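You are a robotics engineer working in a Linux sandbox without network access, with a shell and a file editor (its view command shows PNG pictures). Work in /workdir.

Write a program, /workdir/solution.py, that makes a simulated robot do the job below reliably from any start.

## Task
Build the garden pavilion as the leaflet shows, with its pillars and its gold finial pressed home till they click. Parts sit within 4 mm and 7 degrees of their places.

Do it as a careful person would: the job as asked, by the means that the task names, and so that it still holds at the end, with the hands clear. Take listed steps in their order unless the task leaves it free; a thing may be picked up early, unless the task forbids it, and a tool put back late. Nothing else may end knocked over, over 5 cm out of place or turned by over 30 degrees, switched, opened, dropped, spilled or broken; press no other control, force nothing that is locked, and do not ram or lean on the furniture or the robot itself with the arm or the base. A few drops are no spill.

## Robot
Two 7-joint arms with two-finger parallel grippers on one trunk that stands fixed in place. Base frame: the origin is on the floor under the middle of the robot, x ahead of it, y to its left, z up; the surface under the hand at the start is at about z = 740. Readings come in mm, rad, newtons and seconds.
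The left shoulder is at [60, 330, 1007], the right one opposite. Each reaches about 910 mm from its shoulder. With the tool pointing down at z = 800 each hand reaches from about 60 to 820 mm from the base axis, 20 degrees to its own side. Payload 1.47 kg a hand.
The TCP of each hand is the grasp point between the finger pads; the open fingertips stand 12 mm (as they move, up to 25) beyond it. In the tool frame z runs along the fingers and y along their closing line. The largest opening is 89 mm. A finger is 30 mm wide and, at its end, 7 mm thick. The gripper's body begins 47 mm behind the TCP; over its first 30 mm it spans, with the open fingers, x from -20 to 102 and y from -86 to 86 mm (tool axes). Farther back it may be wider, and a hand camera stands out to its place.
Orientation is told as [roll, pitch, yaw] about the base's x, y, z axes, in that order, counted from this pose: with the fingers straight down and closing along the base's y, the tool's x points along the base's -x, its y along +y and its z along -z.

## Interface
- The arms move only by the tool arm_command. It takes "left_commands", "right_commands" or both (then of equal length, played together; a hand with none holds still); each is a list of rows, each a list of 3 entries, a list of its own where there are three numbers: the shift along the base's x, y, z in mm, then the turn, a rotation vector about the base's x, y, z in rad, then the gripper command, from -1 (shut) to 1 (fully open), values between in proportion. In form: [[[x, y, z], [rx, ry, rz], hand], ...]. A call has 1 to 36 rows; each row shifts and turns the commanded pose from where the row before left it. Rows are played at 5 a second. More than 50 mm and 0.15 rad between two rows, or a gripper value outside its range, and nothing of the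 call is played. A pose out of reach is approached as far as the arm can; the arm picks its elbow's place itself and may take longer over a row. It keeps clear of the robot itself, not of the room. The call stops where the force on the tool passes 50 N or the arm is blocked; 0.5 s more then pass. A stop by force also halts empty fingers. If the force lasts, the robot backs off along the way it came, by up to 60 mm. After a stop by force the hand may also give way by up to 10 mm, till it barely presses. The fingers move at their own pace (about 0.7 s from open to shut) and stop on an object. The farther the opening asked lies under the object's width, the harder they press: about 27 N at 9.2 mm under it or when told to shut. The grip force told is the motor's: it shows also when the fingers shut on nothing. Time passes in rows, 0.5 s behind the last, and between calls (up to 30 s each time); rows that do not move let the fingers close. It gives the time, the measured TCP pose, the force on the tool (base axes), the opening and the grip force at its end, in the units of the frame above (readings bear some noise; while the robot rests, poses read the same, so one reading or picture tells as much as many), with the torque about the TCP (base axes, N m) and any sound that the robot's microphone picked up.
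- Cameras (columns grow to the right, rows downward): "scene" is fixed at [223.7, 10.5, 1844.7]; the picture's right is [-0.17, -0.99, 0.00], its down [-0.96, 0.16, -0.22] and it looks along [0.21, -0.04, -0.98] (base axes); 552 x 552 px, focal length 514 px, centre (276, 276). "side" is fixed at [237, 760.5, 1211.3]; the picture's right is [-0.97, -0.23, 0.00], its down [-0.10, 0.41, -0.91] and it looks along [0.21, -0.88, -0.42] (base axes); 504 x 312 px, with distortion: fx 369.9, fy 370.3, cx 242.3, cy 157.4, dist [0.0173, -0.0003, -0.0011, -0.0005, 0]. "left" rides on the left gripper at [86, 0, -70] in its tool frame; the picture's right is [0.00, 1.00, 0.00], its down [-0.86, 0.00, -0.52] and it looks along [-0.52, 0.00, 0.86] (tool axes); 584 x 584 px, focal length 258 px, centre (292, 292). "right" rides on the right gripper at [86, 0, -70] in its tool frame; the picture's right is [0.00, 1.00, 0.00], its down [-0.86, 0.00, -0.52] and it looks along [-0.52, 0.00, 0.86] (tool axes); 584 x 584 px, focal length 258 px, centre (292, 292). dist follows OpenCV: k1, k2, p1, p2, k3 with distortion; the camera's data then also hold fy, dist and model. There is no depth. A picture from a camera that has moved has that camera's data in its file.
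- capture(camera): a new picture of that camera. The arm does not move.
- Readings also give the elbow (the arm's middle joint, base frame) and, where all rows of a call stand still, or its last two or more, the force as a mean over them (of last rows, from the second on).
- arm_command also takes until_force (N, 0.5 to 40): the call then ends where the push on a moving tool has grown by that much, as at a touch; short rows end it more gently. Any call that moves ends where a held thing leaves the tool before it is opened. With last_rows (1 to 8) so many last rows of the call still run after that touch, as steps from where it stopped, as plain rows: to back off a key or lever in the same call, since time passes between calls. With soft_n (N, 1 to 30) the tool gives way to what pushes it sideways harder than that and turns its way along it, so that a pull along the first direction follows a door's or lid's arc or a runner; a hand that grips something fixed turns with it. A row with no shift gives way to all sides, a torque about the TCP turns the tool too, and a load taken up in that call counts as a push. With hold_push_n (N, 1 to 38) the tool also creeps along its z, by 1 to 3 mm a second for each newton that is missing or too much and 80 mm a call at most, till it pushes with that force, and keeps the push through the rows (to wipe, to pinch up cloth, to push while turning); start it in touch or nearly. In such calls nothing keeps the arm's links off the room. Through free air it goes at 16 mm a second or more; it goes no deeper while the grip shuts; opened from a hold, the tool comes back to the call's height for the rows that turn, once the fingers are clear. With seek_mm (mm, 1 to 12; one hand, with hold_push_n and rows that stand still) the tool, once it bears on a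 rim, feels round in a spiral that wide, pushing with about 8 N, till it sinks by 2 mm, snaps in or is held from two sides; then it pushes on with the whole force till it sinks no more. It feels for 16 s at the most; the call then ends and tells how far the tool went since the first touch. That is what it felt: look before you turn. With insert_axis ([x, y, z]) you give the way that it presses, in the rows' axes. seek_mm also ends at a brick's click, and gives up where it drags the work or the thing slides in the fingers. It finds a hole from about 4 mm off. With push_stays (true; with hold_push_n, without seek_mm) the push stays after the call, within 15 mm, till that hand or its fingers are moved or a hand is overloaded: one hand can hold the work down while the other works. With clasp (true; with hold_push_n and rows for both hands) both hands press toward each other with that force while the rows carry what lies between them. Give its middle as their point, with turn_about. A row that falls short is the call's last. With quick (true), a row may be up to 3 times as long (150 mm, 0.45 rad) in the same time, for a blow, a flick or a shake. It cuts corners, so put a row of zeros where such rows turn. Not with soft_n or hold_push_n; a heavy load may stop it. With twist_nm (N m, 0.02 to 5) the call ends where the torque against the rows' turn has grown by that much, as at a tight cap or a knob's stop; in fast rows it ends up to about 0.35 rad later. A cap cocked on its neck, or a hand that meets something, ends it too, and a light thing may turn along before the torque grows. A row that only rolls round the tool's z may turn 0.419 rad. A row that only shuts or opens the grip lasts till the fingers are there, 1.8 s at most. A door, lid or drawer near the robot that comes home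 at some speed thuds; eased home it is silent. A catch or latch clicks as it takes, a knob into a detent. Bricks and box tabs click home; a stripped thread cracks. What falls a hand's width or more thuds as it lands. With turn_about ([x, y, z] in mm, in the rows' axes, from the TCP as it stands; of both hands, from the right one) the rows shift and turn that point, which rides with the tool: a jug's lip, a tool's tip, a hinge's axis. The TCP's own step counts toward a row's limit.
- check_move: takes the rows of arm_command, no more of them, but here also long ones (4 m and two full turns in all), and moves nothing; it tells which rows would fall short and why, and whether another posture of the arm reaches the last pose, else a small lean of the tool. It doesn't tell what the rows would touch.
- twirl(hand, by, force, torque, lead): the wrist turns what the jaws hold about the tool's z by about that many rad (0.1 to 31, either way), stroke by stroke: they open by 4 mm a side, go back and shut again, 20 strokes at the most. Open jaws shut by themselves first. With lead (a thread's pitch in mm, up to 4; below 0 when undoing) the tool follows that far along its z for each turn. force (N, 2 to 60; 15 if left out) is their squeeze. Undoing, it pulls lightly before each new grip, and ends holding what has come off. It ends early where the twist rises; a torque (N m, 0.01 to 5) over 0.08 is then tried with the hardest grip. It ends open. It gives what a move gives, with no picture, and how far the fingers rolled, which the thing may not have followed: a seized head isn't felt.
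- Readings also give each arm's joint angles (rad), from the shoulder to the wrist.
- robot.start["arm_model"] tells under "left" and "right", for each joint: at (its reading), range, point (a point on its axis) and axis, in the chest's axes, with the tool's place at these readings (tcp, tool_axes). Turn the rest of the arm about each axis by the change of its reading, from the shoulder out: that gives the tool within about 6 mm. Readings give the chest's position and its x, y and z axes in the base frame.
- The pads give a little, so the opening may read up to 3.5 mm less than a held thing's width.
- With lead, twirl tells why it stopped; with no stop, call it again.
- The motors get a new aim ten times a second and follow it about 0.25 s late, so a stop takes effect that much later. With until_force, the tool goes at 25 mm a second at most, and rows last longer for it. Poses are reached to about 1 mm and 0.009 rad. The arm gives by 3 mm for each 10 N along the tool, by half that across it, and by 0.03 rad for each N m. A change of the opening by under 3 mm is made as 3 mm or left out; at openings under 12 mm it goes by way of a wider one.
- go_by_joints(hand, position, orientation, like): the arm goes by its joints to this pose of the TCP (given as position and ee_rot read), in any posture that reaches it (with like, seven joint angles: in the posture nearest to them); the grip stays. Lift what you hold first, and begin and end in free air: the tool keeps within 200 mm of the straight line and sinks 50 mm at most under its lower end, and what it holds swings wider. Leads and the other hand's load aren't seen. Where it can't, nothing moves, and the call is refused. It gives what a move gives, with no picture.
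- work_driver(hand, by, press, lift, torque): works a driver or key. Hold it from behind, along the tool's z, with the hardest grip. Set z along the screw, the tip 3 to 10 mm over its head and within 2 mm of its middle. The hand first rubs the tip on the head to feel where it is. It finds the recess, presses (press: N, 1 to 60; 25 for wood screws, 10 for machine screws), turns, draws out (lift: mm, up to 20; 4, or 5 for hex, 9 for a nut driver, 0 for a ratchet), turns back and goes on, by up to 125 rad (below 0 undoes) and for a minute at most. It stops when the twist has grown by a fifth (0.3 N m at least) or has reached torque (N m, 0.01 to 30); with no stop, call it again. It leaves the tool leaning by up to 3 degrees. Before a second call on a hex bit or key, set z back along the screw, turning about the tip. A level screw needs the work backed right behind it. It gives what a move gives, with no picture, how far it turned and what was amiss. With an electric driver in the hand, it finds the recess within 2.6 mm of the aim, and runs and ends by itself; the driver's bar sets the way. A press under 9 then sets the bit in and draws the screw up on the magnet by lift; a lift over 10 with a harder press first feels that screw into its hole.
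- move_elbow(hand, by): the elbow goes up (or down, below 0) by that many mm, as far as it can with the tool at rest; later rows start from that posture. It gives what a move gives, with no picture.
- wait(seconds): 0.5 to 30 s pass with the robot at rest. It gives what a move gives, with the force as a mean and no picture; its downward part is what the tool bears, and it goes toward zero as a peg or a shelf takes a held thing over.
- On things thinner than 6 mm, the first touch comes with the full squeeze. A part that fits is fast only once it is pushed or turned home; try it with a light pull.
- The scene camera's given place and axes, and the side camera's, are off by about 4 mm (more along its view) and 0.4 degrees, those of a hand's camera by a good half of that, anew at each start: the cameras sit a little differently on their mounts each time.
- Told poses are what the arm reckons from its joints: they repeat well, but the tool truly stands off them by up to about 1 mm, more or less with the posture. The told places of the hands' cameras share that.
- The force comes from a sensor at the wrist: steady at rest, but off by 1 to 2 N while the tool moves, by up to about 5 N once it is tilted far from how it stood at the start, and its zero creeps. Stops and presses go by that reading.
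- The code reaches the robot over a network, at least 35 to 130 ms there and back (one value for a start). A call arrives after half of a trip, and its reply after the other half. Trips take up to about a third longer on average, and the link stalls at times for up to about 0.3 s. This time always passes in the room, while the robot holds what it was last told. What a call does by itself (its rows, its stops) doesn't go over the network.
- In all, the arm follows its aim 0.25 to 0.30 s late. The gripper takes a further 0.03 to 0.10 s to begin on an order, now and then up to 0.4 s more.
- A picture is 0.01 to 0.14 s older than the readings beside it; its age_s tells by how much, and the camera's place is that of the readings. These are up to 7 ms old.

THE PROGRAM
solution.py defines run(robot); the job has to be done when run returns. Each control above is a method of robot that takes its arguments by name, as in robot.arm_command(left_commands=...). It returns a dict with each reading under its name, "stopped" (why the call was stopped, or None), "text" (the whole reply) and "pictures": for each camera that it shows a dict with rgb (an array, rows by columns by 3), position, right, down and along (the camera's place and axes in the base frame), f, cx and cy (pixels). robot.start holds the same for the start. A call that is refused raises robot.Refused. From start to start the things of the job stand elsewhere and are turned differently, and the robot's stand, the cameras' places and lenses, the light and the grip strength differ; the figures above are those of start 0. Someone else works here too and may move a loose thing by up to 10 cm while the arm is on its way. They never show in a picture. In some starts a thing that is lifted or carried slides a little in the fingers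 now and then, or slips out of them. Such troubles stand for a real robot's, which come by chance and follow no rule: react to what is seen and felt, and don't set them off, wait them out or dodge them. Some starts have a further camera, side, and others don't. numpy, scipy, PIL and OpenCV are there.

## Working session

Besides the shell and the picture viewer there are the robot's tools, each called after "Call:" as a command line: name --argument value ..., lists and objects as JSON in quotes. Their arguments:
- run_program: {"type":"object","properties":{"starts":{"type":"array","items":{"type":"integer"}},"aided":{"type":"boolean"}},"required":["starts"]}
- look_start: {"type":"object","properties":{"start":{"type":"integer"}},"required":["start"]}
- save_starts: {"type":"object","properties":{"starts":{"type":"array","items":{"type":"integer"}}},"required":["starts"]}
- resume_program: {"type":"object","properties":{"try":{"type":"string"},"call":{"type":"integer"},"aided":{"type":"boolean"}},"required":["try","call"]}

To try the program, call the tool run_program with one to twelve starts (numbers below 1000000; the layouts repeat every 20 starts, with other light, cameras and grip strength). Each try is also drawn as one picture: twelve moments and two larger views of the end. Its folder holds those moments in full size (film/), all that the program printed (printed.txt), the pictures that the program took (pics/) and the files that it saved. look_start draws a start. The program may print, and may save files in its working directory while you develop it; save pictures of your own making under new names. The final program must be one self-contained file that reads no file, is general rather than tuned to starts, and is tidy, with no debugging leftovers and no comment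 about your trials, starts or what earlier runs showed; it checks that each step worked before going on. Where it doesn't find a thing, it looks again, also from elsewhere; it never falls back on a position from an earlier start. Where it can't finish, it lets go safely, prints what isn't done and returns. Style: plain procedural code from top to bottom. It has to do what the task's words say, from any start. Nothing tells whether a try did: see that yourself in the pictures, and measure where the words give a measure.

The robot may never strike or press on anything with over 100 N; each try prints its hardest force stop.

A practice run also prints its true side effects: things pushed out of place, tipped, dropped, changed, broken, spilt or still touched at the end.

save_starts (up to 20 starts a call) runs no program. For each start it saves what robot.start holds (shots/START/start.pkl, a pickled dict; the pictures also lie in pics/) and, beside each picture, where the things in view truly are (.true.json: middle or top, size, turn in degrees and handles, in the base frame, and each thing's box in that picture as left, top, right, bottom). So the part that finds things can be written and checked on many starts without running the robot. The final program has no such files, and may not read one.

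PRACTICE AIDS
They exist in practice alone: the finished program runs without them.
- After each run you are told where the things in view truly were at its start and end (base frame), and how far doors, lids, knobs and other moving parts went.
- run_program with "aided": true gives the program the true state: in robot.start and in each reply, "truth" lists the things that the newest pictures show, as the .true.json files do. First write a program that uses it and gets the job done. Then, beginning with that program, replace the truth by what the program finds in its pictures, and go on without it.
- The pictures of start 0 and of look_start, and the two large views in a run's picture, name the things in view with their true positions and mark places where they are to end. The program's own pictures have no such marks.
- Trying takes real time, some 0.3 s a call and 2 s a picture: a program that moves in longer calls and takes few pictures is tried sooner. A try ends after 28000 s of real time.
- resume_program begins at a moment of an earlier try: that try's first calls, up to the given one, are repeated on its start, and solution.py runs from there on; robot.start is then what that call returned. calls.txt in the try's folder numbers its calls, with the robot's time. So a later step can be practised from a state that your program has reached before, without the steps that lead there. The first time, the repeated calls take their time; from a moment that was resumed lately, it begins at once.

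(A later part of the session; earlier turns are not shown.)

```bash
cd /workdir && ls && wc -l src/* dev/* && cat src/00_head.py src/10_geometry.py src/20_kit.py
```

```text
build.py
dev
lg
pics
runs
shots
show.py
sm
solution.py
src
start0
tr.py
   27 src/00_head.py
  179 src/10_geometry.py
  106 src/20_kit.py
  320 src/30_vision.py
  181 src/40_motion.py
  125 src/50_survey.py
  112 src/60_plan.py
  199 src/70_handle.py
   55 src/80_main.py
   33 dev/base.py
    0 dev/cal0.pkl
   51 dev/cal0.py
   32 dev/col.py
   14 dev/data0.py
   58 dev/dims.py
    9 dev/ed.py
   54 dev/fit0.py
   18 dev/gam.py
    7 dev/head.py
   40 dev/hooks.py
   33 dev/load.py
   17 dev/resume.py
   11 dev/sh.py
   27 dev/t_find.py
   19 dev/t_load.py
   31 dev/t_plan.py
    7 dev/tr2.py
   12 dev/v.py
   24 dev/vis.py
   16 dev/x_elbow.py
   12 dev/x_survey.py
 1829 total
"""Builds the garden pavilion in the order of its leaflet.

The hand cameras are calibrated on the terrace. Parts are found by their colour and measured by
fitting their edges. Each part is looked at again before it is gripped and once it is in the
fingers, lowered into its place by feel, and checked there. Lengths are in mm, angles in rad.
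"""
from itertools import product
from types import SimpleNamespace as Record

import cv2
import numpy as np
from numpy.linalg import inv, norm
from scipy import ndimage
from scipy.optimize import least_squares
from scipy.spatial.transform import Rotation

PI = np.pi
DEG = PI / 180
UP = np.array([0.0, 0.0, 1.0])

job = Record()  # the robot, its hands, the parts found so far and the height of the bench


class Trouble(Exception):
    """A step did not work."""


# ---------------------------------------------------------------- geometry


def frame(p=(0, 0, 0), turn=(0, 0, 0)):
    """A 4 x 4 pose from a position and a rotation vector."""
    T = np.eye(4)
    T[:3, :3] = cv2.Rodrigues(np.array(turn, float))[0]
    T[:3, 3] = p
    return T


def yawed(angle, p=(0, 0, 0)):
    return frame(p, (0, 0, angle))


def apply(T, points):
    return np.asarray(points, float) @ T[:3, :3].T + T[:3, 3]


def placed(T, p):
    U = T.copy()
    U[:3, 3] = p
    return U


def shifted(T, by):
    return placed(T, T[:3, 3] + by)


def raised(T, by):
    return shifted(T, (0, 0, by))


def turn_between(A, B):
    """The rotation vector, in base axes, that takes pose A's axes to pose B's."""
    return Rotation.from_matrix(B[:3, :3] @ A[:3, :3].T).as_rotvec()


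def heading(v):
    return np.arctan2(v[1], v[0])


def bearing(angle):
    return np.array([np.cos(angle), np.sin(angle), 0.0])


def lean(T):
    """The angle between a pose's z axis and the vertical."""
    return np.arccos(np.clip(T[2, 2], -1, 1))


def levelled(T, about=(0, 0, 0)):
    """The pose set upright about one of its points."""
    return yawed(heading(T[:3, 0]), apply(T, about)) @ frame(np.negative(about))


def ramp(x, zero, one):
    return np.clip((x - zero) / (one - zero), 0, 1)


def wrap(angle, period=2 * PI):
    return (angle + period / 2) % period - period / 2


def box(x, y, z):
    """A box from its (low, high) ranges; a single number stands for a range about zero."""
    ends = np.array([(-r, r) if np.isscalar(r) else r for r in (x, y, z)], float)
    return dict(form="box", mid=ends.mean(1), half=np.abs(ends[:, 1] - ends[:, 0]) / 2)


def rod(radius, z, x=0, y=0, foot=None):
    """An upright cylinder; with another radius at its foot, a cone."""
    return dict(box((x - radius, x + radius), (y - radius, y + radius), z), form="rod", foot=foot or radius)


def ring(radius, z, x=0, y=0):
    """A level circle on a surface, such as the mouth of a hole."""
    return dict(rod(radius, (z, z), x, y), form="ring")


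def walls(inner, outer, z):
    """The four boxes of a square tube."""
    spans = [(inner, outer), (-outer, -inner)]
    return [box(outer, span, z) for span in spans] + [box(span, outer, z) for span in spans]


def cord(radius, points):
    """A thin round rib through the points."""
    return dict(form="cord", radius=radius, points=np.asarray(points, float))


def outline(shape, eye):
    """Points and tangents along the edges of a shape as seen from the eye."""
    if shape["form"] == "cord":
        along = np.gradient(shape["points"], axis=0)
        across = np.cross(along, eye - shape["points"])
        across *= shape["radius"] / norm(across, axis=1)[:, None]
        return np.vstack([shape["points"] + across, shape["points"] - across]), np.vstack([along, along])
    mid, half = shape["mid"], shape["half"]
    points, tangents, lines = [], [], []
    if shape["form"] == "box":
        for axis, a, b in product(range(3), (-1, 1), (-1, 1)):
            lines.append([mid + np.roll([end, a, b], axis) * half for end in (-1, 1)])
    else:
        ends = [(mid + half[2] * UP, half[0]), (mid - half[2] * UP, shape["foot"])]
        a = np.linspace(0, 2 * PI, int(20 + 2.5 * half[0]), endpoint=False)
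        for centre, radius in ends[:2 if half[2] else 1]:
            points.append(centre + radius * np.c_[np.cos(a), np.sin(a), 0 * a])
            tangents.append(np.c_[-np.sin(a), np.cos(a), 0 * a])
        if half[2]:
            to_eye = eye - ends[0][0]
            grazing = (half[0] + (half[0] - shape["foot"]) * to_eye[2] / (2 * half[2])) / (norm(to_eye[:2]) + 1e-9)
            for side in (-1, 1) if abs(grazing) < 0.9 else ():
                out = bearing(heading(to_eye) + side * np.arccos(grazing))
                lines.append([centre + radius * out for centre, radius in ends])
    for start, end in lines:
        n = int(min(norm(end - start) * max(0.35, 110 / norm(eye - (start + end) / 2)), 24))
        points.append(start + np.outer((np.arange(n) + 0.5) / max(n, 1), end - start))
        tangents.append(np.tile(end - start, (n, 1)))
    return np.vstack(points), np.vstack(tangents)


def solid(shapes):
    """The boxes and cylinders that fill the shapes; a cone becomes a pile of discs."""
    solids = []
    for shape in shapes:
        if shape["form"] == "rod" and abs(shape["foot"] - shape["half"][0]) > 0.01:
            z = shape["mid"][2] + np.linspace(-1, 1, 5) * shape["half"][2]
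            r = np.linspace(shape["foot"], shape["half"][0], 5)
            solids += [rod(min(r[i:i + 2]), z[i:i + 2]) for i in range(4)]
        elif shape["form"] in ("box", "rod"):
            solids.append(shape)
    return solids


def hidden_by(shapes, points, eye, grow):
    """Which points lie in or behind the shapes, each grown by so many mm."""
    hidden = np.zeros(len(points), bool)
    points = points.T.copy()
    rays = eye[:, None] - points
    rays[np.abs(rays) < 1e-9] = 1e-9
    for shape in shapes:
        rel, half = points - shape["mid"][:, None], shape["half"][:, None] + grow
        a, b = (-half - rel) / rays, (half - rel) / rays
        enter, leave = np.minimum(a, b), np.maximum(a, b)
        if shape["form"] == "rod":
            flat = (rays[:2] ** 2).sum(0)
            nearest = -(rel[:2] * rays[:2]).sum(0) / flat
            chord = nearest ** 2 - ((rel[:2] ** 2).sum(0) - half[0] ** 2) / flat
            chord = np.sign(chord) * np.sqrt(np.abs(chord))
            enter[:2], leave[:2] = nearest - chord, nearest + chord
        hidden |= np.maximum(enter.max(0), 0) < np.minimum(leave.min(0), 1)
    return hidden


def gap_to(shapes, points):
    """How far each point lies outside the shapes; below zero inside."""
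    best, points = np.full(len(points), np.inf), points.T.copy()
    for shape in shapes:
        rel = np.abs(points - shape["mid"][:, None])
        out = rel - shape["half"][:, None]
        if shape["form"] == "rod":
            out = np.array([norm(rel[:2], axis=0) - shape["half"][0], out[2]])
        best = np.minimum(best, norm(np.maximum(out, 0), axis=0) + np.minimum(out.max(0), 0))
    return best


def skin(shapes, step):
    """Points spread over the surfaces of the shapes."""
    points = []
    for shape in shapes:
        grid = np.stack(np.meshgrid(*[np.linspace(-1, 1, int(2 * h / step) + 2) for h in shape["half"]]), -1)
        grid = grid[np.abs(grid).max(-1) == 1]
        if shape["form"] == "rod":
            grid[:, :2] *= (np.abs(grid[:, :2]).max(1) / (norm(grid[:, :2], axis=1) + 1e-9))[:, None]
        points.append(shape["mid"] + grid * shape["half"])
    return np.vstack(points)


# ---------------------------------------------------------------- the kit and the gripper

DECK = 24  # height of the terrace's floor
BAY = 50  # pillars and grooves stand this far from the terrace's middle; its steps face its -x
SIDES = (1, -1)
CORNERS = list(product(SIDES, SIDES))


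def kind(colour, edges, folds, width=0, grip=(0, 0, 0), gates=(), bulk=(), paint=None, rests=(), flips=False):
    """Describes a kind of part, upright in its own frame.

    edges are the shapes that show in a picture, bulk is what else it fills, and paint lists the
    shapes that bear its colour. It looks the same folds times in a turn (0: round), and also upside
    down if it flips. The fingers close along its y on this width; grip tells at what height, how far
    their tips reach beyond that, and how far they may move along its x. gates are the heights above
    its place at which it has to thread in, each with the play along and across the fingers. rests are
    the turns that lay it down in other ways.
    """
    solids = solid(edges) + list(bulk)
    points = skin(solids, 5)
    painted = solid(paint or edges)
    inside = skin([dict(s, half=np.maximum(s["half"] - 1.5, 0.1)) for s in painted], 3)
    around = skin([dict(s, half=s["half"] + 5) for s in solids], 4)
    around = around[(gap_to(solids, around) > 4) & (gap_to(painted, around) < 10)]
    pick = np.random.default_rng(0).permutation
    return Record(colour=colour, edges=edges, solids=solids, points=points, inside=pick(inside)[:100],
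                  around=pick(around)[:1000], middle=(points.min(0) + points.max(0)) / 2,
                  radius=norm(np.ptp(points, axis=0)) / 2, folds=folds, flips=flips, width=width, grip=grip,
                  gates=gates, rests=[(0, 0, 0), *rests])


def ridges(inner, outer, heights):
    """The four gold ribs that run down a roof's diagonals."""
    u = np.linspace(0, 1, 14)
    r = inner + (outer - inner) * u
    z = np.polyval(np.polyfit(np.linspace(0, 1, 4), heights, 3), u)
    return [cord(1.1, np.c_[a * r, b * r, z]) for a, b in CORNERS]


def beam(colour, gate):
    return kind(colour, [box(67.7, 6.92, (-0.2, 11))] + [ring(3.4, z, s * BAY) for s in SIDES for z in (0, 11)],
                folds=2, flips=True, width=14, grip=(7, 4.7, 8), gates=[(gate, 0.8, 0.8)], rests=[(PI / 2, 0, 0)])


LARGE_SLOPES = [box(82, 82, (19, 23)), box(62, 62, (23, 28)), box(48, 48, (28, 34)), box(37, 37, (34, 41)),
                box(27, 27, (41, 49.5))]
SMALL_SLOPES = [box(56, 56, (9, 14)), box(40, 40, (14, 19)), box(29, 29, (19, 24)), box(20, 20, (24, 30)),
                box(12, 12, (30, 38))]
KIT = {
    "terrace": kind("grey", [box(73.9, 73.9, (7.4, DECK)), box(81.85, 81.85, (0, 7.4)), rod(2.5, (DECK, 31))]
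                    + [ring(4.8, DECK, a * BAY, b * BAY) for a, b in CORNERS]
                    + [box(29.8, (a * BAY + b * 3, a * BAY + b * 5.75), (DECK, 29.8)) for a, b in CORNERS]
                    + [box((BAY + s * 3, BAY + s * 5.75), 29.8, (DECK, 29.8)) for s in SIDES],
                    folds=1, bulk=[box((-106, -74), 30, (0, 8)), box((-96, -74), 30, (8, 16)),
                                   box((-86, -74), 30, (16, 22))],
                    paint=walls(70, 82, (0, 3)) + [box((-106, -82), 30, (0, 3))]),
    "table": kind("grey", [rod(16.8, (18.9, 27.8)), rod(7, (0, 18.9), foot=8.85)], folds=0, width=34,
                  grip=(22, 14, 0), gates=[(7, 0.7, 0.7)], rests=[(0, 66 * DEG, 0), (0, PI, 0)]),
    "pillar": kind("red", [rod(7.42, (0, 85.2)), rod(2.7, (85.2, 115.5)), rod(1.8, (115.5, 118.4), foot=2.7),
                           rod(4.1, (-11.8, 0))], folds=0, width=15, grip=(74, 14, 0), gates=[(12, 0.6, 0.6)],
                   paint=[rod(7.4, (0, 85))], rests=[(0, PI / 2, 0)]),
    "railing": kind("red", [box(41.4, 2.45, (0.3, 33.9))], folds=2, flips=True, width=5, grip=(28, 11, 8),
                    gates=[(85, 0.9, 9), (6, 9, 0.4)], rests=[(PI / 2, 0, 0)],
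                    paint=[box(41.4, 2.3, (29.5, 34)), box(41.4, 2.3, (0, 4.5))]
                    + [box((s * 37, s * 41.4), 2.3, (0, 34)) for s in SIDES]),
    "capital": kind("gold", [rod(11, (3, 12)), rod(8.5, (0, 3)), ring(3.05, 12), ring(3.05, 0)], folds=0, width=21,
                    grip=(10, 7.5, 0), gates=[(33, 0.7, 0.7)], rests=[(0, PI / 2, 0), (0, PI, 0)]),
    "blue beam": beam("blue", 21),
    "green beam": beam("green", 10),
    "large roof": kind("teal", [box(19.75, 19.75, (50.4, 64.7))] + ridges(29, 79, (47.9, 36.9, 30.1, 33.5)), folds=4,
                       width=40, grip=(59, 7, 0), gates=[(19, 0.7, 0.7)], paint=walls(72, 81, (23, 27)),
                       bulk=LARGE_SLOPES + [box(42.3, 42.3, (0, 19))]),
    "window storey": kind("red", walls(20.7, 25, (0, 30)), folds=4, flips=True, width=50,
                          grip=(18, 13, 0), gates=[(15, 0.7, 0.7)], rests=[(0, PI / 2, 0)]),
    "small roof": kind("teal", [rod(9, (41, 53)), rod(2.3, (53, 60))] + ridges(13, 53, (37.8, 27, 20, 20)), folds=4,
                       width=18, grip=(49, 6.5, 0), gates=[(9, 0.7, 0.7)], paint=walls(47, 55, (13, 17)),
                       bulk=SMALL_SLOPES + [box(20, 20, (0, 9))]),
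    "finial": kind("gold", [rod(9.45, (0, 11.8), foot=9), rod(4.4, (11.8, 17.5), foot=9.45),
                            rod(0.8, (21.8, 31), foot=6.4)], folds=0, width=19, grip=(9, 6.5, 0), gates=[(7, 0.6, 0.6)],
                   bulk=[rod(4.4, (17.5, 21.8))], rests=[(0, PI / 2, 0)]),
}
SHOULDERS = {"pillar": (8.5, 85), "finial": (14.5, 14)}  # parts that click: the opening and height to press them at

WIDEST = 88.9
DOWN = frame(turn=(0, PI, 0))  # the tool's axes at zero roll, pitch and yaw
MOUNT = frame((85.8, 0, -70.2), (0, -0.5439, 0)) @ yawed(PI / 2)  # the camera's nominal pose on the tool
PALM = [box(23, 54, (-80, -47)), box(32, 54, (-120, -80)), box(38, 50, (-150, -120)), rod(48, (-290, -150)),
        box((-60, -30), 18, (-122, -83)), box((30, 55), 7, (-128, -98)), box((55, 75), 7, (-112, -85))]
CAMERA_BODY = box((69, 104), 15, (-103, -66))


def fingertip(opening):
    """How far beyond the TCP the fingers end; they swing on an arc."""
    return np.sqrt(54.7 ** 2 - (35 - (WIDEST - opening) / 2) ** 2) - 30


def fingers(opening):
    tip, half = fingertip(opening), opening / 2
    return [shape for s in SIDES for shape in (
        box(16, (s * half, s * (half + 7)), (tip - 42, tip - 2.5)),
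        box(13.5, (s * half, s * (half + 7)), (tip - 3, tip)),
        box(9, (s * half, s * (half + 12)), (tip - 42, tip - 7.5)),
        box(14, (s * (half + 2), s * (half + 22)), (tip - 60, tip - 42)),
        box(13, (s * (half / 2 + 6), s * (half + 48)), (-85, tip - 58)))]
```

```bash
cd /workdir && cat src/30_vision.py
```

```text
# ---------------------------------------------------------------- pictures


def project(view, points):
    """Pixels of points in the base frame; those behind the camera land far outside the picture."""
    local = apply(inv(view.camera), points)
    return local[..., :2] / np.maximum(local[..., 2:], 1e-3) * view.f + view.centre


def sample(image, pixels, method=cv2.INTER_LINEAR):
    pixels = np.clip(pixels, -9, 9999).astype(np.float32)
    return cv2.remap(image, pixels[..., 0], pixels[..., 1], method)


def colour_map(view, colour):
    """For each pixel, from 0 to 1, how well it has the colour."""
    if colour not in view.maps:
        rgb = (cv2.GaussianBlur(view.rgb.astype(np.float32), (0, 0), 0.6) + 4) / (view.hand.grey + 4)
        rg, gb = np.log(rgb[..., 0] / rgb[..., 1]), np.log(rgb[..., 1] / rgb[..., 2])
        view.maps = {name: value.astype(np.float32) for name, value in dict(
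            grey=ramp(np.hypot(rg, gb), 0.2, 0.12) * ramp(rgb[..., 1], 0.25, 0.4),
            gold=ramp(gb - 1.7 * rg, 0.06, 0.2) * ramp(rg, 0, 0.08),
            red=ramp(rg - gb, 0.03, 0.25) * ramp(rg, 0.15, 0.3),
            green=ramp(rg, -0.08, -0.2) * ramp(gb + 0.5 * rg, 0, 0.06),
            teal=ramp(rg, -0.05, -0.15) * ramp(gb + 0.5 * rg, 0.1, 0.03) * ramp(gb, -0.15, -0.05),
            blue=ramp(gb, -0.1, -0.25)).items()}
    return view.maps[colour]


def in_sight(view, points, own):
    """Which points show in the picture, clear of the hand and of all parts but the own ones."""
    pixels = project(view, points)
    seen = (pixels.min(1) > 6) & (pixels[:, 0] < view.rgb.shape[1] - 7) & (pixels[:, 1] < view.rgb.shape[0] - 7)
    holds_it = any(part is view.load for part in own)
    screens = [(fingers(view.opening) + PALM, view.tool, 0.4 if holds_it else 1.5)]
    eye = view.camera[:3, 3]
    rays = (points - eye) / norm(points - eye, axis=1)[:, None]
    for part in job.parts:
        pose = view.tool @ view.load_pose if part is view.load else part.pose
        middle = apply(pose, part.kind.middle) - eye
        in_line = middle @ middle - (rays @ middle).max() ** 2 < (part.kind.radius + 6) ** 2
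        if in_line and not any(part is other for other in own):
            screens.append((part.kind.solids, pose, 6 if "roof" in part.name else 1))
    for shapes, pose, margin in screens:
        back = inv(pose)
        seen[seen] = ~hidden_by(shapes, apply(back, points[seen]), apply(back, eye), margin)
    return seen


def visible_edges(view, group):
    """Points on the visible edges of a group of (part, pose), their pixels and their normals there."""
    eye = view.camera[:3, 3]
    points, tangents = [], []
    for part, pose in group:
        for shape in part.kind.edges:
            p, t = outline(shape, apply(inv(pose), eye))
            points.append(apply(pose, p))
            tangents.append(t @ pose[:3, :3].T)
    points, tangents = np.vstack(points), np.vstack(tangents)
    seen = in_sight(view, points, [part for part, _ in group])
    for part, pose in group:
        seen[seen] = ~hidden_by(part.kind.solids, apply(inv(pose), points[seen]), apply(inv(pose), eye), -0.05)
    points, tangents = points[seen], tangents[seen]
    pixels = project(view, points)
    along = project(view, points + 1e-3 * tangents) - pixels
    return points, pixels, along[:, ::-1] * (1, -1) / (norm(along, axis=1)[:, None] + 1e-12)


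def edge_profiles(view, pixels, normals, span):
    """Across each edge, in half pixels: the offsets, the slope of the light and its contrast."""
    offsets = np.arange(-span - 1, span + 1.1, 0.5)
    line = pixels[:, None] + offsets[:, None] * normals[:, None]
    along = (normals[:, ::-1] * (1, -1))[:, None]
    light = sum(sample(view.light, line + k * along, cv2.INTER_CUBIC) for k in (-1, 0, 1)) / 3
    tone = np.maximum(light, 0.002) ** 0.45
    return offsets[1:-1], norm(light[:, 2:] - light[:, :-2], axis=2), norm(tone[:, 2:] - tone[:, :-2], axis=2)


def nearest_edges(view, pixels, normals, span):
    """How far along each normal the picture shows an edge, and how plain that is (0 to 1)."""
    offsets, slope, contrast = edge_profiles(view, pixels, normals, span)
    before, here, after, offsets = slope[:, :-2], slope[:, 1:-1], slope[:, 2:], offsets[1:-1]
    peaks = ((here > before) & (here >= after)) * contrast[:, 1:-1]
    best = np.arange(len(pixels)), (np.sqrt(peaks) * np.exp(-(offsets / span) ** 2)).argmax(1)
    between = (after - before)[best] / np.maximum((2 * here - before - after)[best], 1e-9)
    return offsets[best[1]] + 0.25 * np.clip(between, -1, 1), ramp(peaks[best], 0.012, 0.05)


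def edge_motion(view, points, pixels, normals, about):
    """How far each edge moves along its normal with a shift and turn of the points in the frame about."""
    arms = points - about[:3, 3]
    moves = [np.broadcast_to(axis, points.shape) for axis in about[:3, :3].T]
    moves += [np.cross(axis, arms) for axis in about[:3, :3].T]
    return np.array([((project(view, points + 1e-4 * m) - pixels) * normals).sum(1) * 1e4 for m in moves]).T


def robust_step(motion, offsets, weights, so_far, doubt, tolerance):
    """The change of the unknowns that puts most edges where they are seen, held back by the doubt."""
    step = np.zeros(len(doubt))
    for _ in range(6):
        w = weights / (1 + ((offsets - motion @ step) / tolerance) ** 2) ** 2
        step = np.linalg.solve(motion.T @ (motion * w[:, None]) + np.diag(doubt ** -2.0),
                               motion.T @ (w * offsets) - so_far / doubt ** 2)
    return step


def search_step(motion, contrast, so_far, doubt):
    """The change, within the doubt, that brings the most contrast under the edges."""
    contrast = ndimage.gaussian_filter1d(np.sqrt(np.minimum(contrast, 0.2)), 1.2, axis=1)
    contrast[:, [0, -1]] = contrast.mean(1)[:, None]
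    rows, width = np.arange(len(contrast)), contrast.shape[1]
    steps = np.vstack([0 * doubt, job.random.normal(size=(1200, 6)) * doubt - so_far])
    for spread in (0.4, 0.2, 0.1, 0.05, 0):
        columns = np.clip(np.rint(2 * steps @ motion.T) + width // 2, 0, width - 1).astype(int)
        score = contrast[rows, columns].mean(1) - 0.002 * (((steps + so_far) / doubt) ** 2).sum(1)
        best = steps[np.argsort(-score)[:15]]
        steps = np.vstack([best, np.repeat(best, 25, 0) + job.random.normal(size=(375, 6)) * doubt * spread])
    return steps[0]


def fit(group, views, doubt, axes=np.eye(4)):
    """Moves a group of (part, pose) as one onto the edges in the views.

    doubt tells how far the pose may be off along and about the axes. Returns the first part's
    new pose and the share of the edges that were found where they belong (nan if none is in sight).
    """
    doubt = np.array(doubt, float)
    part, pose = group[0]
    about = shifted(axes, apply(pose, part.kind.middle) - axes[:3, 3])
    near = min(norm(view.camera[:3, 3] - about[:3, 3]) / view.f for view in views)
    wide = int(np.clip(2.5 * (doubt[:3].max() + doubt[3:].max() * part.kind.radius) / near, 3, 24))
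    change, share = np.zeros(6), 0.0
    for span in [wide, wide // 2 + 2] * (wide > 3) + [2.5, 2, 2, 2]:
        moved = about @ frame(change[:3], change[3:]) @ inv(about)
        motion, found = [], []
        for view in views:
            points, pixels, normals = visible_edges(view, [(p, moved @ T) for p, T in group])
            if len(points) > 5:
                motion.append(edge_motion(view, points, pixels, normals, moved @ about))
                found.append(edge_profiles(view, pixels, normals, span)[2] if span > 3
                             else np.column_stack(nearest_edges(view, pixels, normals, span)))
        if not found:
            return pose, np.nan
        motion, found = np.vstack(motion), np.vstack(found)
        if span > 3:
            some = job.random.permutation(len(found))[:500]
            change += search_step(motion[some], found[some], change, doubt)
        else:
            offsets, plain = found.T
            step = robust_step(motion, offsets, plain * min(4, 400 / len(plain)), change, doubt, span / 3)
            share = np.mean((np.abs(offsets - motion @ step) < 0.75) * plain)
            change += step
    result = about @ frame(change[:3], change[3:]) @ inv(about) @ pose
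    dev_fit(group, views, doubt, axes, result, share, change)  #DEV
    return result, share


def seen_at(part, pose, view, weight=(1, 1)):
    """The share of a part's edges that the view shows at this pose, weighted for upright and level ones."""
    _, pixels, normals = visible_edges(view, [(part, pose)])
    if len(pixels) < 12:
        return np.nan
    offsets, plain = nearest_edges(view, pixels, normals, 2)
    return np.average((np.abs(offsets) < 0.9) * plain, weights=normals ** 2 @ weight)


def colour_share(part, pose, views):
    """The share of the part's painted surface that shows its colour."""
    points = apply(pose, part.kind.inside)
    values = [sample(colour_map(view, part.kind.colour), project(view, points)[None])[0][in_sight(view, points, [part])]
              for view in views]
    values = np.concatenate(values)
    return values.mean() if len(values) > 5 else 0.0


VOXEL = 2.0


def clear_of_hand(view):
    """A mask of the pixels that the hand and its load leave free."""
    if view.free is None:
        rows, columns = view.rgb.shape[:2]
        pixels = np.stack(np.meshgrid(np.arange(1.5, columns, 4), np.arange(1.5, rows, 4)), -1)
        rays = np.c_[(pixels.reshape(-1, 2) - view.centre) / view.f, np.ones(pixels.size // 2)]
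        covered = np.zeros(len(rays), bool)
        screens = [(fingers(view.opening) + PALM, view.tool, 2)]
        if view.load:
            screens.append((view.load.kind.solids, view.tool @ view.load_pose, 5))
        for shapes, pose, margin in screens:
            camera = inv(pose) @ view.camera
            covered |= hidden_by(shapes, apply(camera, 400 * rays), camera[:3, 3], margin)
        view.free = cv2.resize(1 - covered.reshape(pixels.shape[:2]).astype(np.float32), (columns, rows))
    return view.free


def carve(colour, views, corner, size):
    """A grid (z, y, x) that tells how far the views agree that the colour fills each voxel."""
    layers = [np.dstack([colour_map(view, colour) * clear_of_hand(view), clear_of_hand(view)]) for view in views]
    grid = np.zeros(size[::-1], np.float32)
    for k in range(size[2]):
        total = 0
        for view, layer in zip(views, layers):
            back = inv(view.camera)
            lens = np.array([[view.f, 0, view.centre[0]], [0, view.f, view.centre[1]], [0, 0, 1]])
            plane = lens @ np.c_[back[:3, :2] * VOXEL, apply(back, corner + k * VOXEL * UP)]
            total = total + cv2.warpPerspective(layer, plane, tuple(size[:2]),
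                                                flags=cv2.INTER_LINEAR | cv2.WARP_INVERSE_MAP)
        grid[k] = (total[..., 0] / np.maximum(total[..., 1], 2)) ** 2
    return grid


def standing_points(leave_out=None):
    """Points on all known parts but one."""
    points = [apply(part.pose, part.kind.points) for part in job.parts if part is not leave_out]
    return np.vstack(points + [[0, 0, job.bench]])


def cells(points):
    """Where points lie in a height map."""
    return tuple(np.clip(np.rint(points[:, :2] / 8).astype(int) + 150, 0, 299).T)


def height_map(points, floor):
    tops = np.full((300, 300), float(floor))
    np.maximum.at(tops, cells(points), points[:, 2])
    return tops


def best_pose(kind, rest, grid, corner, seeds, ground):
    """The pose near the seeds, resting on the ground, that fills the grid best, and its score."""
    lying = frame(turn=rest) @ frame(-kind.middle)
    eyes = np.array([(a, b, 3) for a, b in CORNERS]) @ lying[:3, :3] * 1e4
    always_on_it = np.all([hidden_by(kind.solids, kind.around, eye, 0) | hidden_by(kind.solids, kind.around, -eye, 0)
                           for eye in eyes], axis=0)
    inside, around = apply(lying, kind.inside), apply(lying, kind.around[~always_on_it][:120])
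    depth = -apply(lying, kind.points)[:, 2].min()

    def filled(points, trials):
        x, y, yaw = trials.T[..., None]
        flat = x + 1j * y + np.exp(1j * yaw) * (points @ (1, 1j, 0))
        places = ground[cells(trials)][:, None] + depth + points[:, 2], flat.imag, flat.real
        index = [((place - origin) / VOXEL + 0.5).astype(int) for place, origin in zip(places, corner[::-1])]
        return grid.take(np.ravel_multi_index(index, grid.shape, mode="clip")).mean(1)

    trials = corner + VOXEL * job.random.choice(seeds, 1200)
    yaws = job.random.uniform(-PI, PI, 1200)
    trials -= Rotation.from_rotvec(np.outer(yaws, UP)).apply(job.random.choice(inside, 1200))
    trials[:, 2] = yaws
    scores = filled(inside, trials) - filled(around, trials)
    for k, kept in enumerate((40, 30, 20, 12, 8, 6, 4, 3, 2, 1)):
        trials = np.repeat(trials[np.argsort(-scores)[:kept]], 16, 0)
        noise = job.random.normal(size=trials.shape) * job.random.integers(2, size=trials.shape) * 0.75 ** k
        noise[::16] = 0
        trials += Rotation.from_rotvec(trials * UP).apply(noise * (kind.radius / 4, kind.radius / 8, 0.15))
        scores = (filled(inside, trials) - filled(around, trials)).reshape(kept, 16)
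        trials, scores = trials[16 * np.arange(kept) + scores.argmax(1)], scores.max(1)
    x, y, yaw = trials[0]
    return yawed(yaw, (x, y, ground[cells(trials)][0] + depth)) @ lying, scores[0]


def new_part(name, pose):
    return Record(name=name, kind=KIT[name], pose=pose, built=False, failures=0, share=1.0)


def middle_of(part):
    return apply(part.pose, part.kind.middle)


def guesses(names, views, centre, radius):
    """Yields, for each unexplained patch of their one colour round the centre, the (part, score) that may be there."""
    def erase(part, margin):
        local = apply(inv(part.pose), corner + VOXEL * full)
        near = np.flatnonzero(norm(local - part.kind.middle, axis=1) < part.kind.radius + margin)
        grid[tuple(full[near[gap_to(part.kind.solids, local[near]) < margin]].T[::-1])] = 0

    colour = KIT[names[0]].colour
    corner = np.array([centre[0] - radius, centre[1] - radius, job.bench - 6])
    grid = carve(colour, views, corner, [int(2 * radius / VOXEL)] * 2 + [56])
    ground = height_map(standing_points(views[0].load), job.bench + 4)
    full, erased = np.argwhere(grid > 0.5)[:, ::-1], 0
    labels = ndimage.label(ndimage.binary_dilation(grid.max(0) > 0.5, iterations=2))[0][full[:, 1], full[:, 0]]
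    for label in np.unique(labels):
        seeds = full[labels == label]
        known, tries = len(job.parts), 0
        while tries < 2 + len(job.parts) - known:
            for part in job.parts[erased:]:
                erase(part, 12 if "roof" in part.name else 7 if part.kind.colour == colour else 3)
            erased, tries = len(job.parts), tries + 1
            seeds = seeds[grid[tuple(seeds.T[::-1])] > 0]
            if len(seeds) < 50:
                break
            tried = [(new_part(name, pose), score) for name in names for pose, score in
                     (best_pose(KIT[name], rest, grid, corner, seeds, ground) for rest in KIT[name].rests)]
            top = max(score for _, score in tried)
            if top < 0.28:
                break
            yield [(part, score) for part, score in tried if score > 0.7 * top]


def overlaps(part):
    points = apply(part.pose, part.kind.inside)
    return any(np.mean(gap_to(other.kind.solids, apply(inv(other.pose), points)) < 1) > 0.25 for other in job.parts)


def find(names, views, centre, radius):
    """Adds to the known parts all others of these kinds that the views show round the centre."""
    for colour in ("teal", "grey", "blue", "green", "red", "gold"):
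        alike = [name for name in names if KIT[name].colour == colour]
        for rivals in guesses(alike, views, centre, radius) if alike else ():
            checked = []
            for part, score in rivals:
                if not overlaps(part):
                    part.pose, part.share = fit([(part, part.pose)], views, (1.5, 1.5, 3, 0.015, 0.015, 0.04))
                    if part.share > 0.6:
                        checked.append((part.share + score / 2, part))
            if checked:
                job.parts.append(max(checked, key=lambda entry: entry[0])[1])
                note("found", job.parts[-1].name, job.parts[-1].share, job.parts[-1].pose[:3, 3], round(lean(job.parts[-1].pose) / DEG))  #DEV
```

```bash
cd /workdir && cat src/40_motion.py src/50_survey.py
```

```text
# ---------------------------------------------------------------- moving and looking

LONGEST = 640  # the farthest that a wrist is taken from its shoulder
HEADROOM = 25  # kept between whatever travels and whatever stands


def new_hand(name, side):
    shoulder = np.add(job.robot.start["chest position"], job.robot.start["arm_model"][name]["point"][0])
    return Record(name=name, side=side, shoulder=shoulder, bias=np.zeros(3), lens=np.eye(4), grip=WIDEST,
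                  grey=np.array([156.0, 150.0, 132.0]), load=None, load_pose=None, parked=False)


def keep(reply):
    """Takes over the readings of a reply."""
    for hand in job.hands:
        hand.told, angles, hand.force, hand.joints, hand.opening = (
            np.array(reply[f"{hand.name}_{key}"], float)
            for key in ("position", "ee_rot", "contact_force", "joint angles", "opening"))
        hand.pose = frame(hand.told + hand.bias, Rotation.from_euler("xyz", angles).as_rotvec()) @ DOWN
    job.clicked |= any(sound in str(reply.get("heard")) for sound in ("snap", "click"))
    return reply


def check_load(hand):
    if hand.load and hand.opening < 0.4 * hand.load.kind.width:
        raise Trouble(f"the {hand.load.name} slipped out of the fingers")


def play(hand, poses, start=None, **options):
    """Takes the tool through the poses, one a row, and lets it settle. Returns the last reply."""
    grip = float(np.clip(2 * hand.grip / WIDEST - 1, -1, 1))
    poses = [hand.pose if start is None else start, *poses, poses[-1]]
    rows = [[(b[:3, 3] - a[:3, 3]).tolist(), turn_between(a, b).tolist(), grip] for a, b in zip(poses, poses[1:])]
    for first in range(0, len(rows), 36):
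        reply = keep(job.robot.arm_command(**{f"{hand.name}_commands": rows[first:first + 36]}, **options))
        dev_call(hand, reply, poses[min(first + 36, len(rows))], len(rows[first:first + 36]), options)  #DEV
        if reply["stopped"]:
            break
    hand.command = hand.pose if reply["stopped"] else placed(
        poses[-1] @ inv(poses[0]) @ hand.command, hand.command[:3, 3] + poses[-1][:3, 3] - poses[0][:3, 3])
    check_load(hand)
    return reply


def line(start, end, step):
    """Poses from the start (left out) to the end, at most step mm apart."""
    shift, turn = end[:3, 3] - start[:3, 3], turn_between(start, end)
    n = int(max(norm(shift) / step, norm(turn) / 0.14)) + 1
    return [placed(frame(turn=turn * k / n) @ start, start[:3, 3] + shift * k / n) for k in range(1, n + 1)]


def slide(hand, pose, step=10):
    return play(hand, line(hand.pose, pose, step))


def feel(hand, pose, step=4, force=4):
    """Goes toward the pose till something is touched. Tells whether it was."""
    return bool(play(hand, line(hand.pose, pose, step), until_force=force)["stopped"])


def set_grip(hand, opening):
    hand.grip = opening
    play(hand, [hand.pose])


def stretch(hand, poses):
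    """How far the wrist is from the shoulder when the tool has these poses."""
    axis = poses[..., :3, 2]
    flange = poses[..., :3, 3] - 247 * axis - hand.shoulder
    along = (flange * axis).sum(-1)
    return np.hypot(along, np.sqrt((flange ** 2).sum(-1) - along ** 2) - 76)


def outward(hand, poses):
    return heading((poses[..., :3, 3] - hand.shoulder).T).T


def swing(hand, poses):
    """How far the wrist is rolled from its middle, where the camera faces the shoulder."""
    return wrap(heading(poses[..., :3, 1].T).T + PI / 2 - outward(hand, poses))


def present_swing(hand):
    rolled = hand.side * hand.joints[6]
    return rolled + wrap(swing(hand, hand.pose) - rolled)


def within_reach(hand, pose):
    while stretch(hand, pose) > LONGEST:
        pose = shifted(pose, -2 * bearing(outward(hand, pose)))
    return pose


def safe_heights(hand, poses):
    """For each pose, the height at which the hand and its load clear the known parts."""
    tops = ndimage.maximum_filter(height_map(standing_points(hand.load), job.bench + 15), 5) + HEADROOM
    body = skin(fingers(hand.grip) + fingers(hand.opening) + PALM + [CAMERA_BODY], 12)
    if hand.load:
        body = np.vstack([body, apply(hand.load_pose, hand.load.kind.points)])
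    bodies = [apply(pose, body) for pose in poses]
    return np.array([pose[2, 3] + (tops[cells(points)] - points[:, 2]).max() for pose, points in zip(poses, bodies)])


def hop(hand, pose, roll):
    """A short way by the joints, with the elbow upright. Long ways by rows let it wander to the joints' stops."""
    like = [-hand.side * outward(hand, pose), 0, 0, 2, 0, 1.3, hand.side * roll]
    angles = Rotation.from_matrix((pose @ DOWN)[:3, :3]).as_euler("xyz")
    before = hand.joints  #DEV
    try:
        reply = keep(job.robot.go_by_joints(hand=hand.name, position=(pose[:3, 3] - hand.bias).tolist(),
                                            orientation=angles.tolist(), like=np.array(like).tolist()))
    except job.robot.Refused:
        DEV.calls += 1; note("REFUSED", __import__("sys").exc_info()[1])  #DEV
        return play(hand, line(hand.pose, pose, 40))
    dev_call(hand, reply, pose, 0, dev_sag(hand, before))  #DEV
    hand.command = hand.pose
    check_load(hand)
    return reply


def fly(hand, goal):
    """Goes up, over all that is in the way, and down toward the goal as far as there is headroom."""
    def check(reply, pose):
        if reply["stopped"] or norm(hand.pose[:3, 3] - pose[:3, 3]) > 12 or norm(turn_between(hand.pose, pose)) > 0.08:
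            raise Trouble(f"the {hand.name} hand did not arrive")

    start, goal = hand.pose, within_reach(hand, goal)
    rolls = present_swing(hand), swing(hand, goal)
    spin = rolls[1] + outward(hand, goal) - rolls[0] - outward(hand, start)
    tilt, shift = turn_between(start, yawed(-spin) @ goal), goal[:3, 3] - start[:3, 3]
    n = int(max(norm(shift[:2]) / 170, abs(spin) / 2, norm(tilt) / 0.6)) + 1
    path = [placed(yawed(u * spin) @ frame(turn=u * tilt) @ start, start[:3, 3] + u * shift)
            for u in np.linspace(0, 1, 12 * n + 1)]
    safe = safe_heights(hand, path)
    heights = np.linspace(max(start[2, 3], safe.max()), max(goal[2, 3], safe.max()), n + 1)
    corners = [within_reach(hand, raised(pose, z - pose[2, 3])) for pose, z in zip(path[::12], heights)]
    end = within_reach(hand, raised(goal, max(0, safe[-1] - goal[2, 3])))
    if heights[0] > start[2, 3] + 3:
        check(slide(hand, corners[0], 20), corners[0])
    for corner, roll in zip(corners[1:], np.linspace(*rolls, n + 1)[1:]):
        check(hop(hand, corner, roll), corner)
    if heights[-1] > end[2, 3] + 3:
        check(slide(hand, end, 30), end)


def pointing(hand, spot, roll=0, tilt=0):
    """The tool at the spot, pointing down, with this swing of the wrist; a tilt lifts the camera."""
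    return yawed(heading(spot - hand.shoulder) + roll + PI, spot) @ DOWN @ frame(turn=(0, tilt, 0))


def park(hand):
    if not hand.parked:
        fly(hand, pointing(hand, np.array([330, 540 * hand.side, job.bench + 290])))
        hand.parked = True


def travel(hand, goal):
    for other in job.hands:
        if other is not hand:
            park(other)
    hand.parked = False
    fly(hand, goal)


def look(hand):
    """A new view from the hand's camera. It also tells the hand's pose more finely than the readings."""
    picture = job.robot.capture(camera=hand.name)["pictures"][hand.name]
    told = np.eye(4)
    told[:3] = np.column_stack([picture[key] for key in ("right", "down", "along", "position")])
    told[:3, :3] = Rotation.from_matrix(told[:3, :3]).as_matrix()
    DEV.track.append((DEV.calls, hand.name, hand.command, hand.pose, told @ inv(MOUNT), hand.told))  #DEV
    hand.pose = told @ inv(MOUNT)
    hand.bias = hand.pose[:3, 3] - hand.told
    rgb = np.asarray(picture["rgb"], np.uint8)
    view = Record(hand=hand, tool=hand.pose, camera=told @ hand.lens, f=picture["f"], rgb=rgb,
                  centre=np.array([picture["cx"], picture["cy"]]) - 0.5, light=(rgb.astype(np.float32) / 255) ** 2.2,
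                  maps={}, free=None, opening=hand.opening, load=hand.load, load_pose=hand.load_pose)
    dev_view(view)  #DEV
    return view


# ---------------------------------------------------------------- finding the terrace and the parts


def look_round(hand, centre, height=270, radius=140, tilts=(0, 0, 0, 0), aside=0):
    """Views of a spot on the bench from all sides, one for each tilt, by turns to its left and right."""
    centre = np.array([centre[0], centre[1], job.bench + height])
    rolls = np.linspace(1, -1, len(tilts)) * np.copysign(130 * DEG, present_swing(hand))
    views = []
    for roll, tilt in zip(rolls, tilts):
        pose = pointing(hand, centre, roll, tilt)
        eye = centre + (radius - height * np.tan(tilt)) * bearing(heading(pose[:3, 0])) + aside * pose[:3, 1]
        aside = -aside
        travel(hand, placed(pose, eye - pose[:3, :3] @ MOUNT[:3, 3]))
        views.append(look(hand))
    return views


def building():
    """The terrace and what is built on it, as (part, pose)."""
    return [(part, part.pose) for part in job.parts if part.built]


def move_building(pose):
    motion = pose @ inv(job.terrace.pose)
    for part, _ in building():
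        part.pose = motion @ part.pose


def find_terrace(hand, spots):
    """Looks round the spots, one after the other, till the terrace is seen."""
    for spot in spots:
        views = look_round(hand, spot, 380, 150)
        known, job.parts = job.parts, [part for part in job.parts if not part.built]
        rough = [rivals[0] for rivals in guesses(["terrace"], views, spot, 320)]
        job.parts, tried = known, []
        for (guess, _), quarter in product(sorted(rough, key=lambda entry: -entry[1])[:4], range(4)):
            motion = placed(guess.pose, [*guess.pose[:2, 3], job.bench]) @ yawed(quarter * PI / 2) @ inv(job.terrace.pose)
            group = [(part, motion @ pose) for part, pose in building()]
            share = np.mean([fit(group, [view], (4, 4, 2, 0.003, 0.003, 0.03))[1] for view in views[::2]])
            tried.append((share, group[0][1]))
            note("  terrace?", share, group[0][1][:3, 3], heading(group[0][1][:3, 0]) / DEG)  #DEV
        share, pose = max(tried, key=lambda entry: entry[0], default=(0, None))
        if share > 0.55:
            return move_building(pose)
    raise Trouble("the terrace is not to be seen")


def calibrate(hand):
    """Finds how the hand's camera truly sits on its mount and how it renders the terrace's grey."""
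    terrace = job.terrace
    views = look_round(hand, terrace.pose[:3, 3], 240, 70, np.array([0, 25, 0, 0, 25, 0]) * DEG, 80)
    marks = np.array([(a * 60, b * 60, DECK) for a, b in CORNERS])
    seen = []
    for view in views:
        pose, share = fit([(terrace, terrace.pose)], [view], (4, 4, 3, 0.006, 0.006, 0.015))
        if share > 0.5:
            seen.append((view, project(view, apply(pose, marks))))
    if len(seen) < 5:
        raise Trouble(f"the {hand.name} camera does not show the terrace")

    def misfit(x):
        points = apply(terrace.pose @ yawed(x[9], x[6:9]), marks)
        errors = [project(Record(camera=view.camera @ frame(x[:3], x[3:6]), f=view.f, centre=view.centre), points)
                  - pixels for view, pixels in seen]
        return np.r_[np.ravel(errors), 0.1 * x[:3], 50 * x[3:6]]

    x = least_squares(misfit, np.zeros(10), x_scale="jac").x
    note("calibrated", hand.name, x[:3], x[3:6] * 1000, x[6:9], misfit(x).std())  #DEV
    if misfit(x).std() > 0.6:
        raise Trouble(f"the {hand.name} camera's views of the terrace disagree")
    hand.lens = hand.lens @ frame(x[:3], x[3:6])
    terrace.pose = terrace.pose @ yawed(x[9], x[6:9])
    job.bench = terrace.pose[2, 3]
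    floor = apply(terrace.pose, skin([box(35, 35, (DECK, DECK))], 8))
    hand.grey = np.median(np.vstack([sample(view.rgb, project(view, floor)[None])[0] for view in views]), axis=0)


def loose(name):
    return [part for part in job.parts if part.name == name and not part.built]


def wanted(name):
    """How many places for this kind of part are still empty."""
    return sum(place.name == name and not place.part for place in job.places)


def forget(part):
    job.parts = [other for other in job.parts if other is not part]


def lose(part):
    """Forgets a part, and notes where to look for it first."""
    forget(part)
    job.last_seen[part.name] = middle_of(part)


def survey(hand, spot):
    """Looks round a spot, checks the loose parts known there and finds the missing ones."""
    views = look_round(hand, spot, max(270, standing_points()[:, 2].max() - job.bench + 130))
    for part in job.parts:
        if not part.built and norm((middle_of(part) - spot)[:2]) < 200:
            part.pose, part.share = fit([(part, part.pose)], views, (1.5, 1.5, 1, 0.01, 0.01, 0.02))
            if part.share < 0.55:
                note("gone", part.name, part.share)  #DEV
                lose(part)
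    find([name for name in KIT if len(loose(name)) < wanted(name)], views, spot, 280)
    for name in KIT:
        for part in sorted(loose(name), key=lambda part: -part.share)[wanted(name):]:
            forget(part)


def search(name):
    """Looks for a part of this kind, first where it was last seen and then all over the bench."""
    centre = job.terrace.pose[:3, 3]
    spots = [job.last_seen[name]] if name in job.last_seen else []
    spots += [np.array([x, centre[1] + y, job.bench]) for x in (centre[0], 280, 640) for y in (290, -290, 0, 540, -480)]
    for spot in spots:
        if loose(name):
            return
        note("search", name, spot)  #DEV
        survey(job.hands[int(spot[1] < 0)], spot)
    if not loose(name):
        raise Trouble(f"no {name} is to be seen")
```

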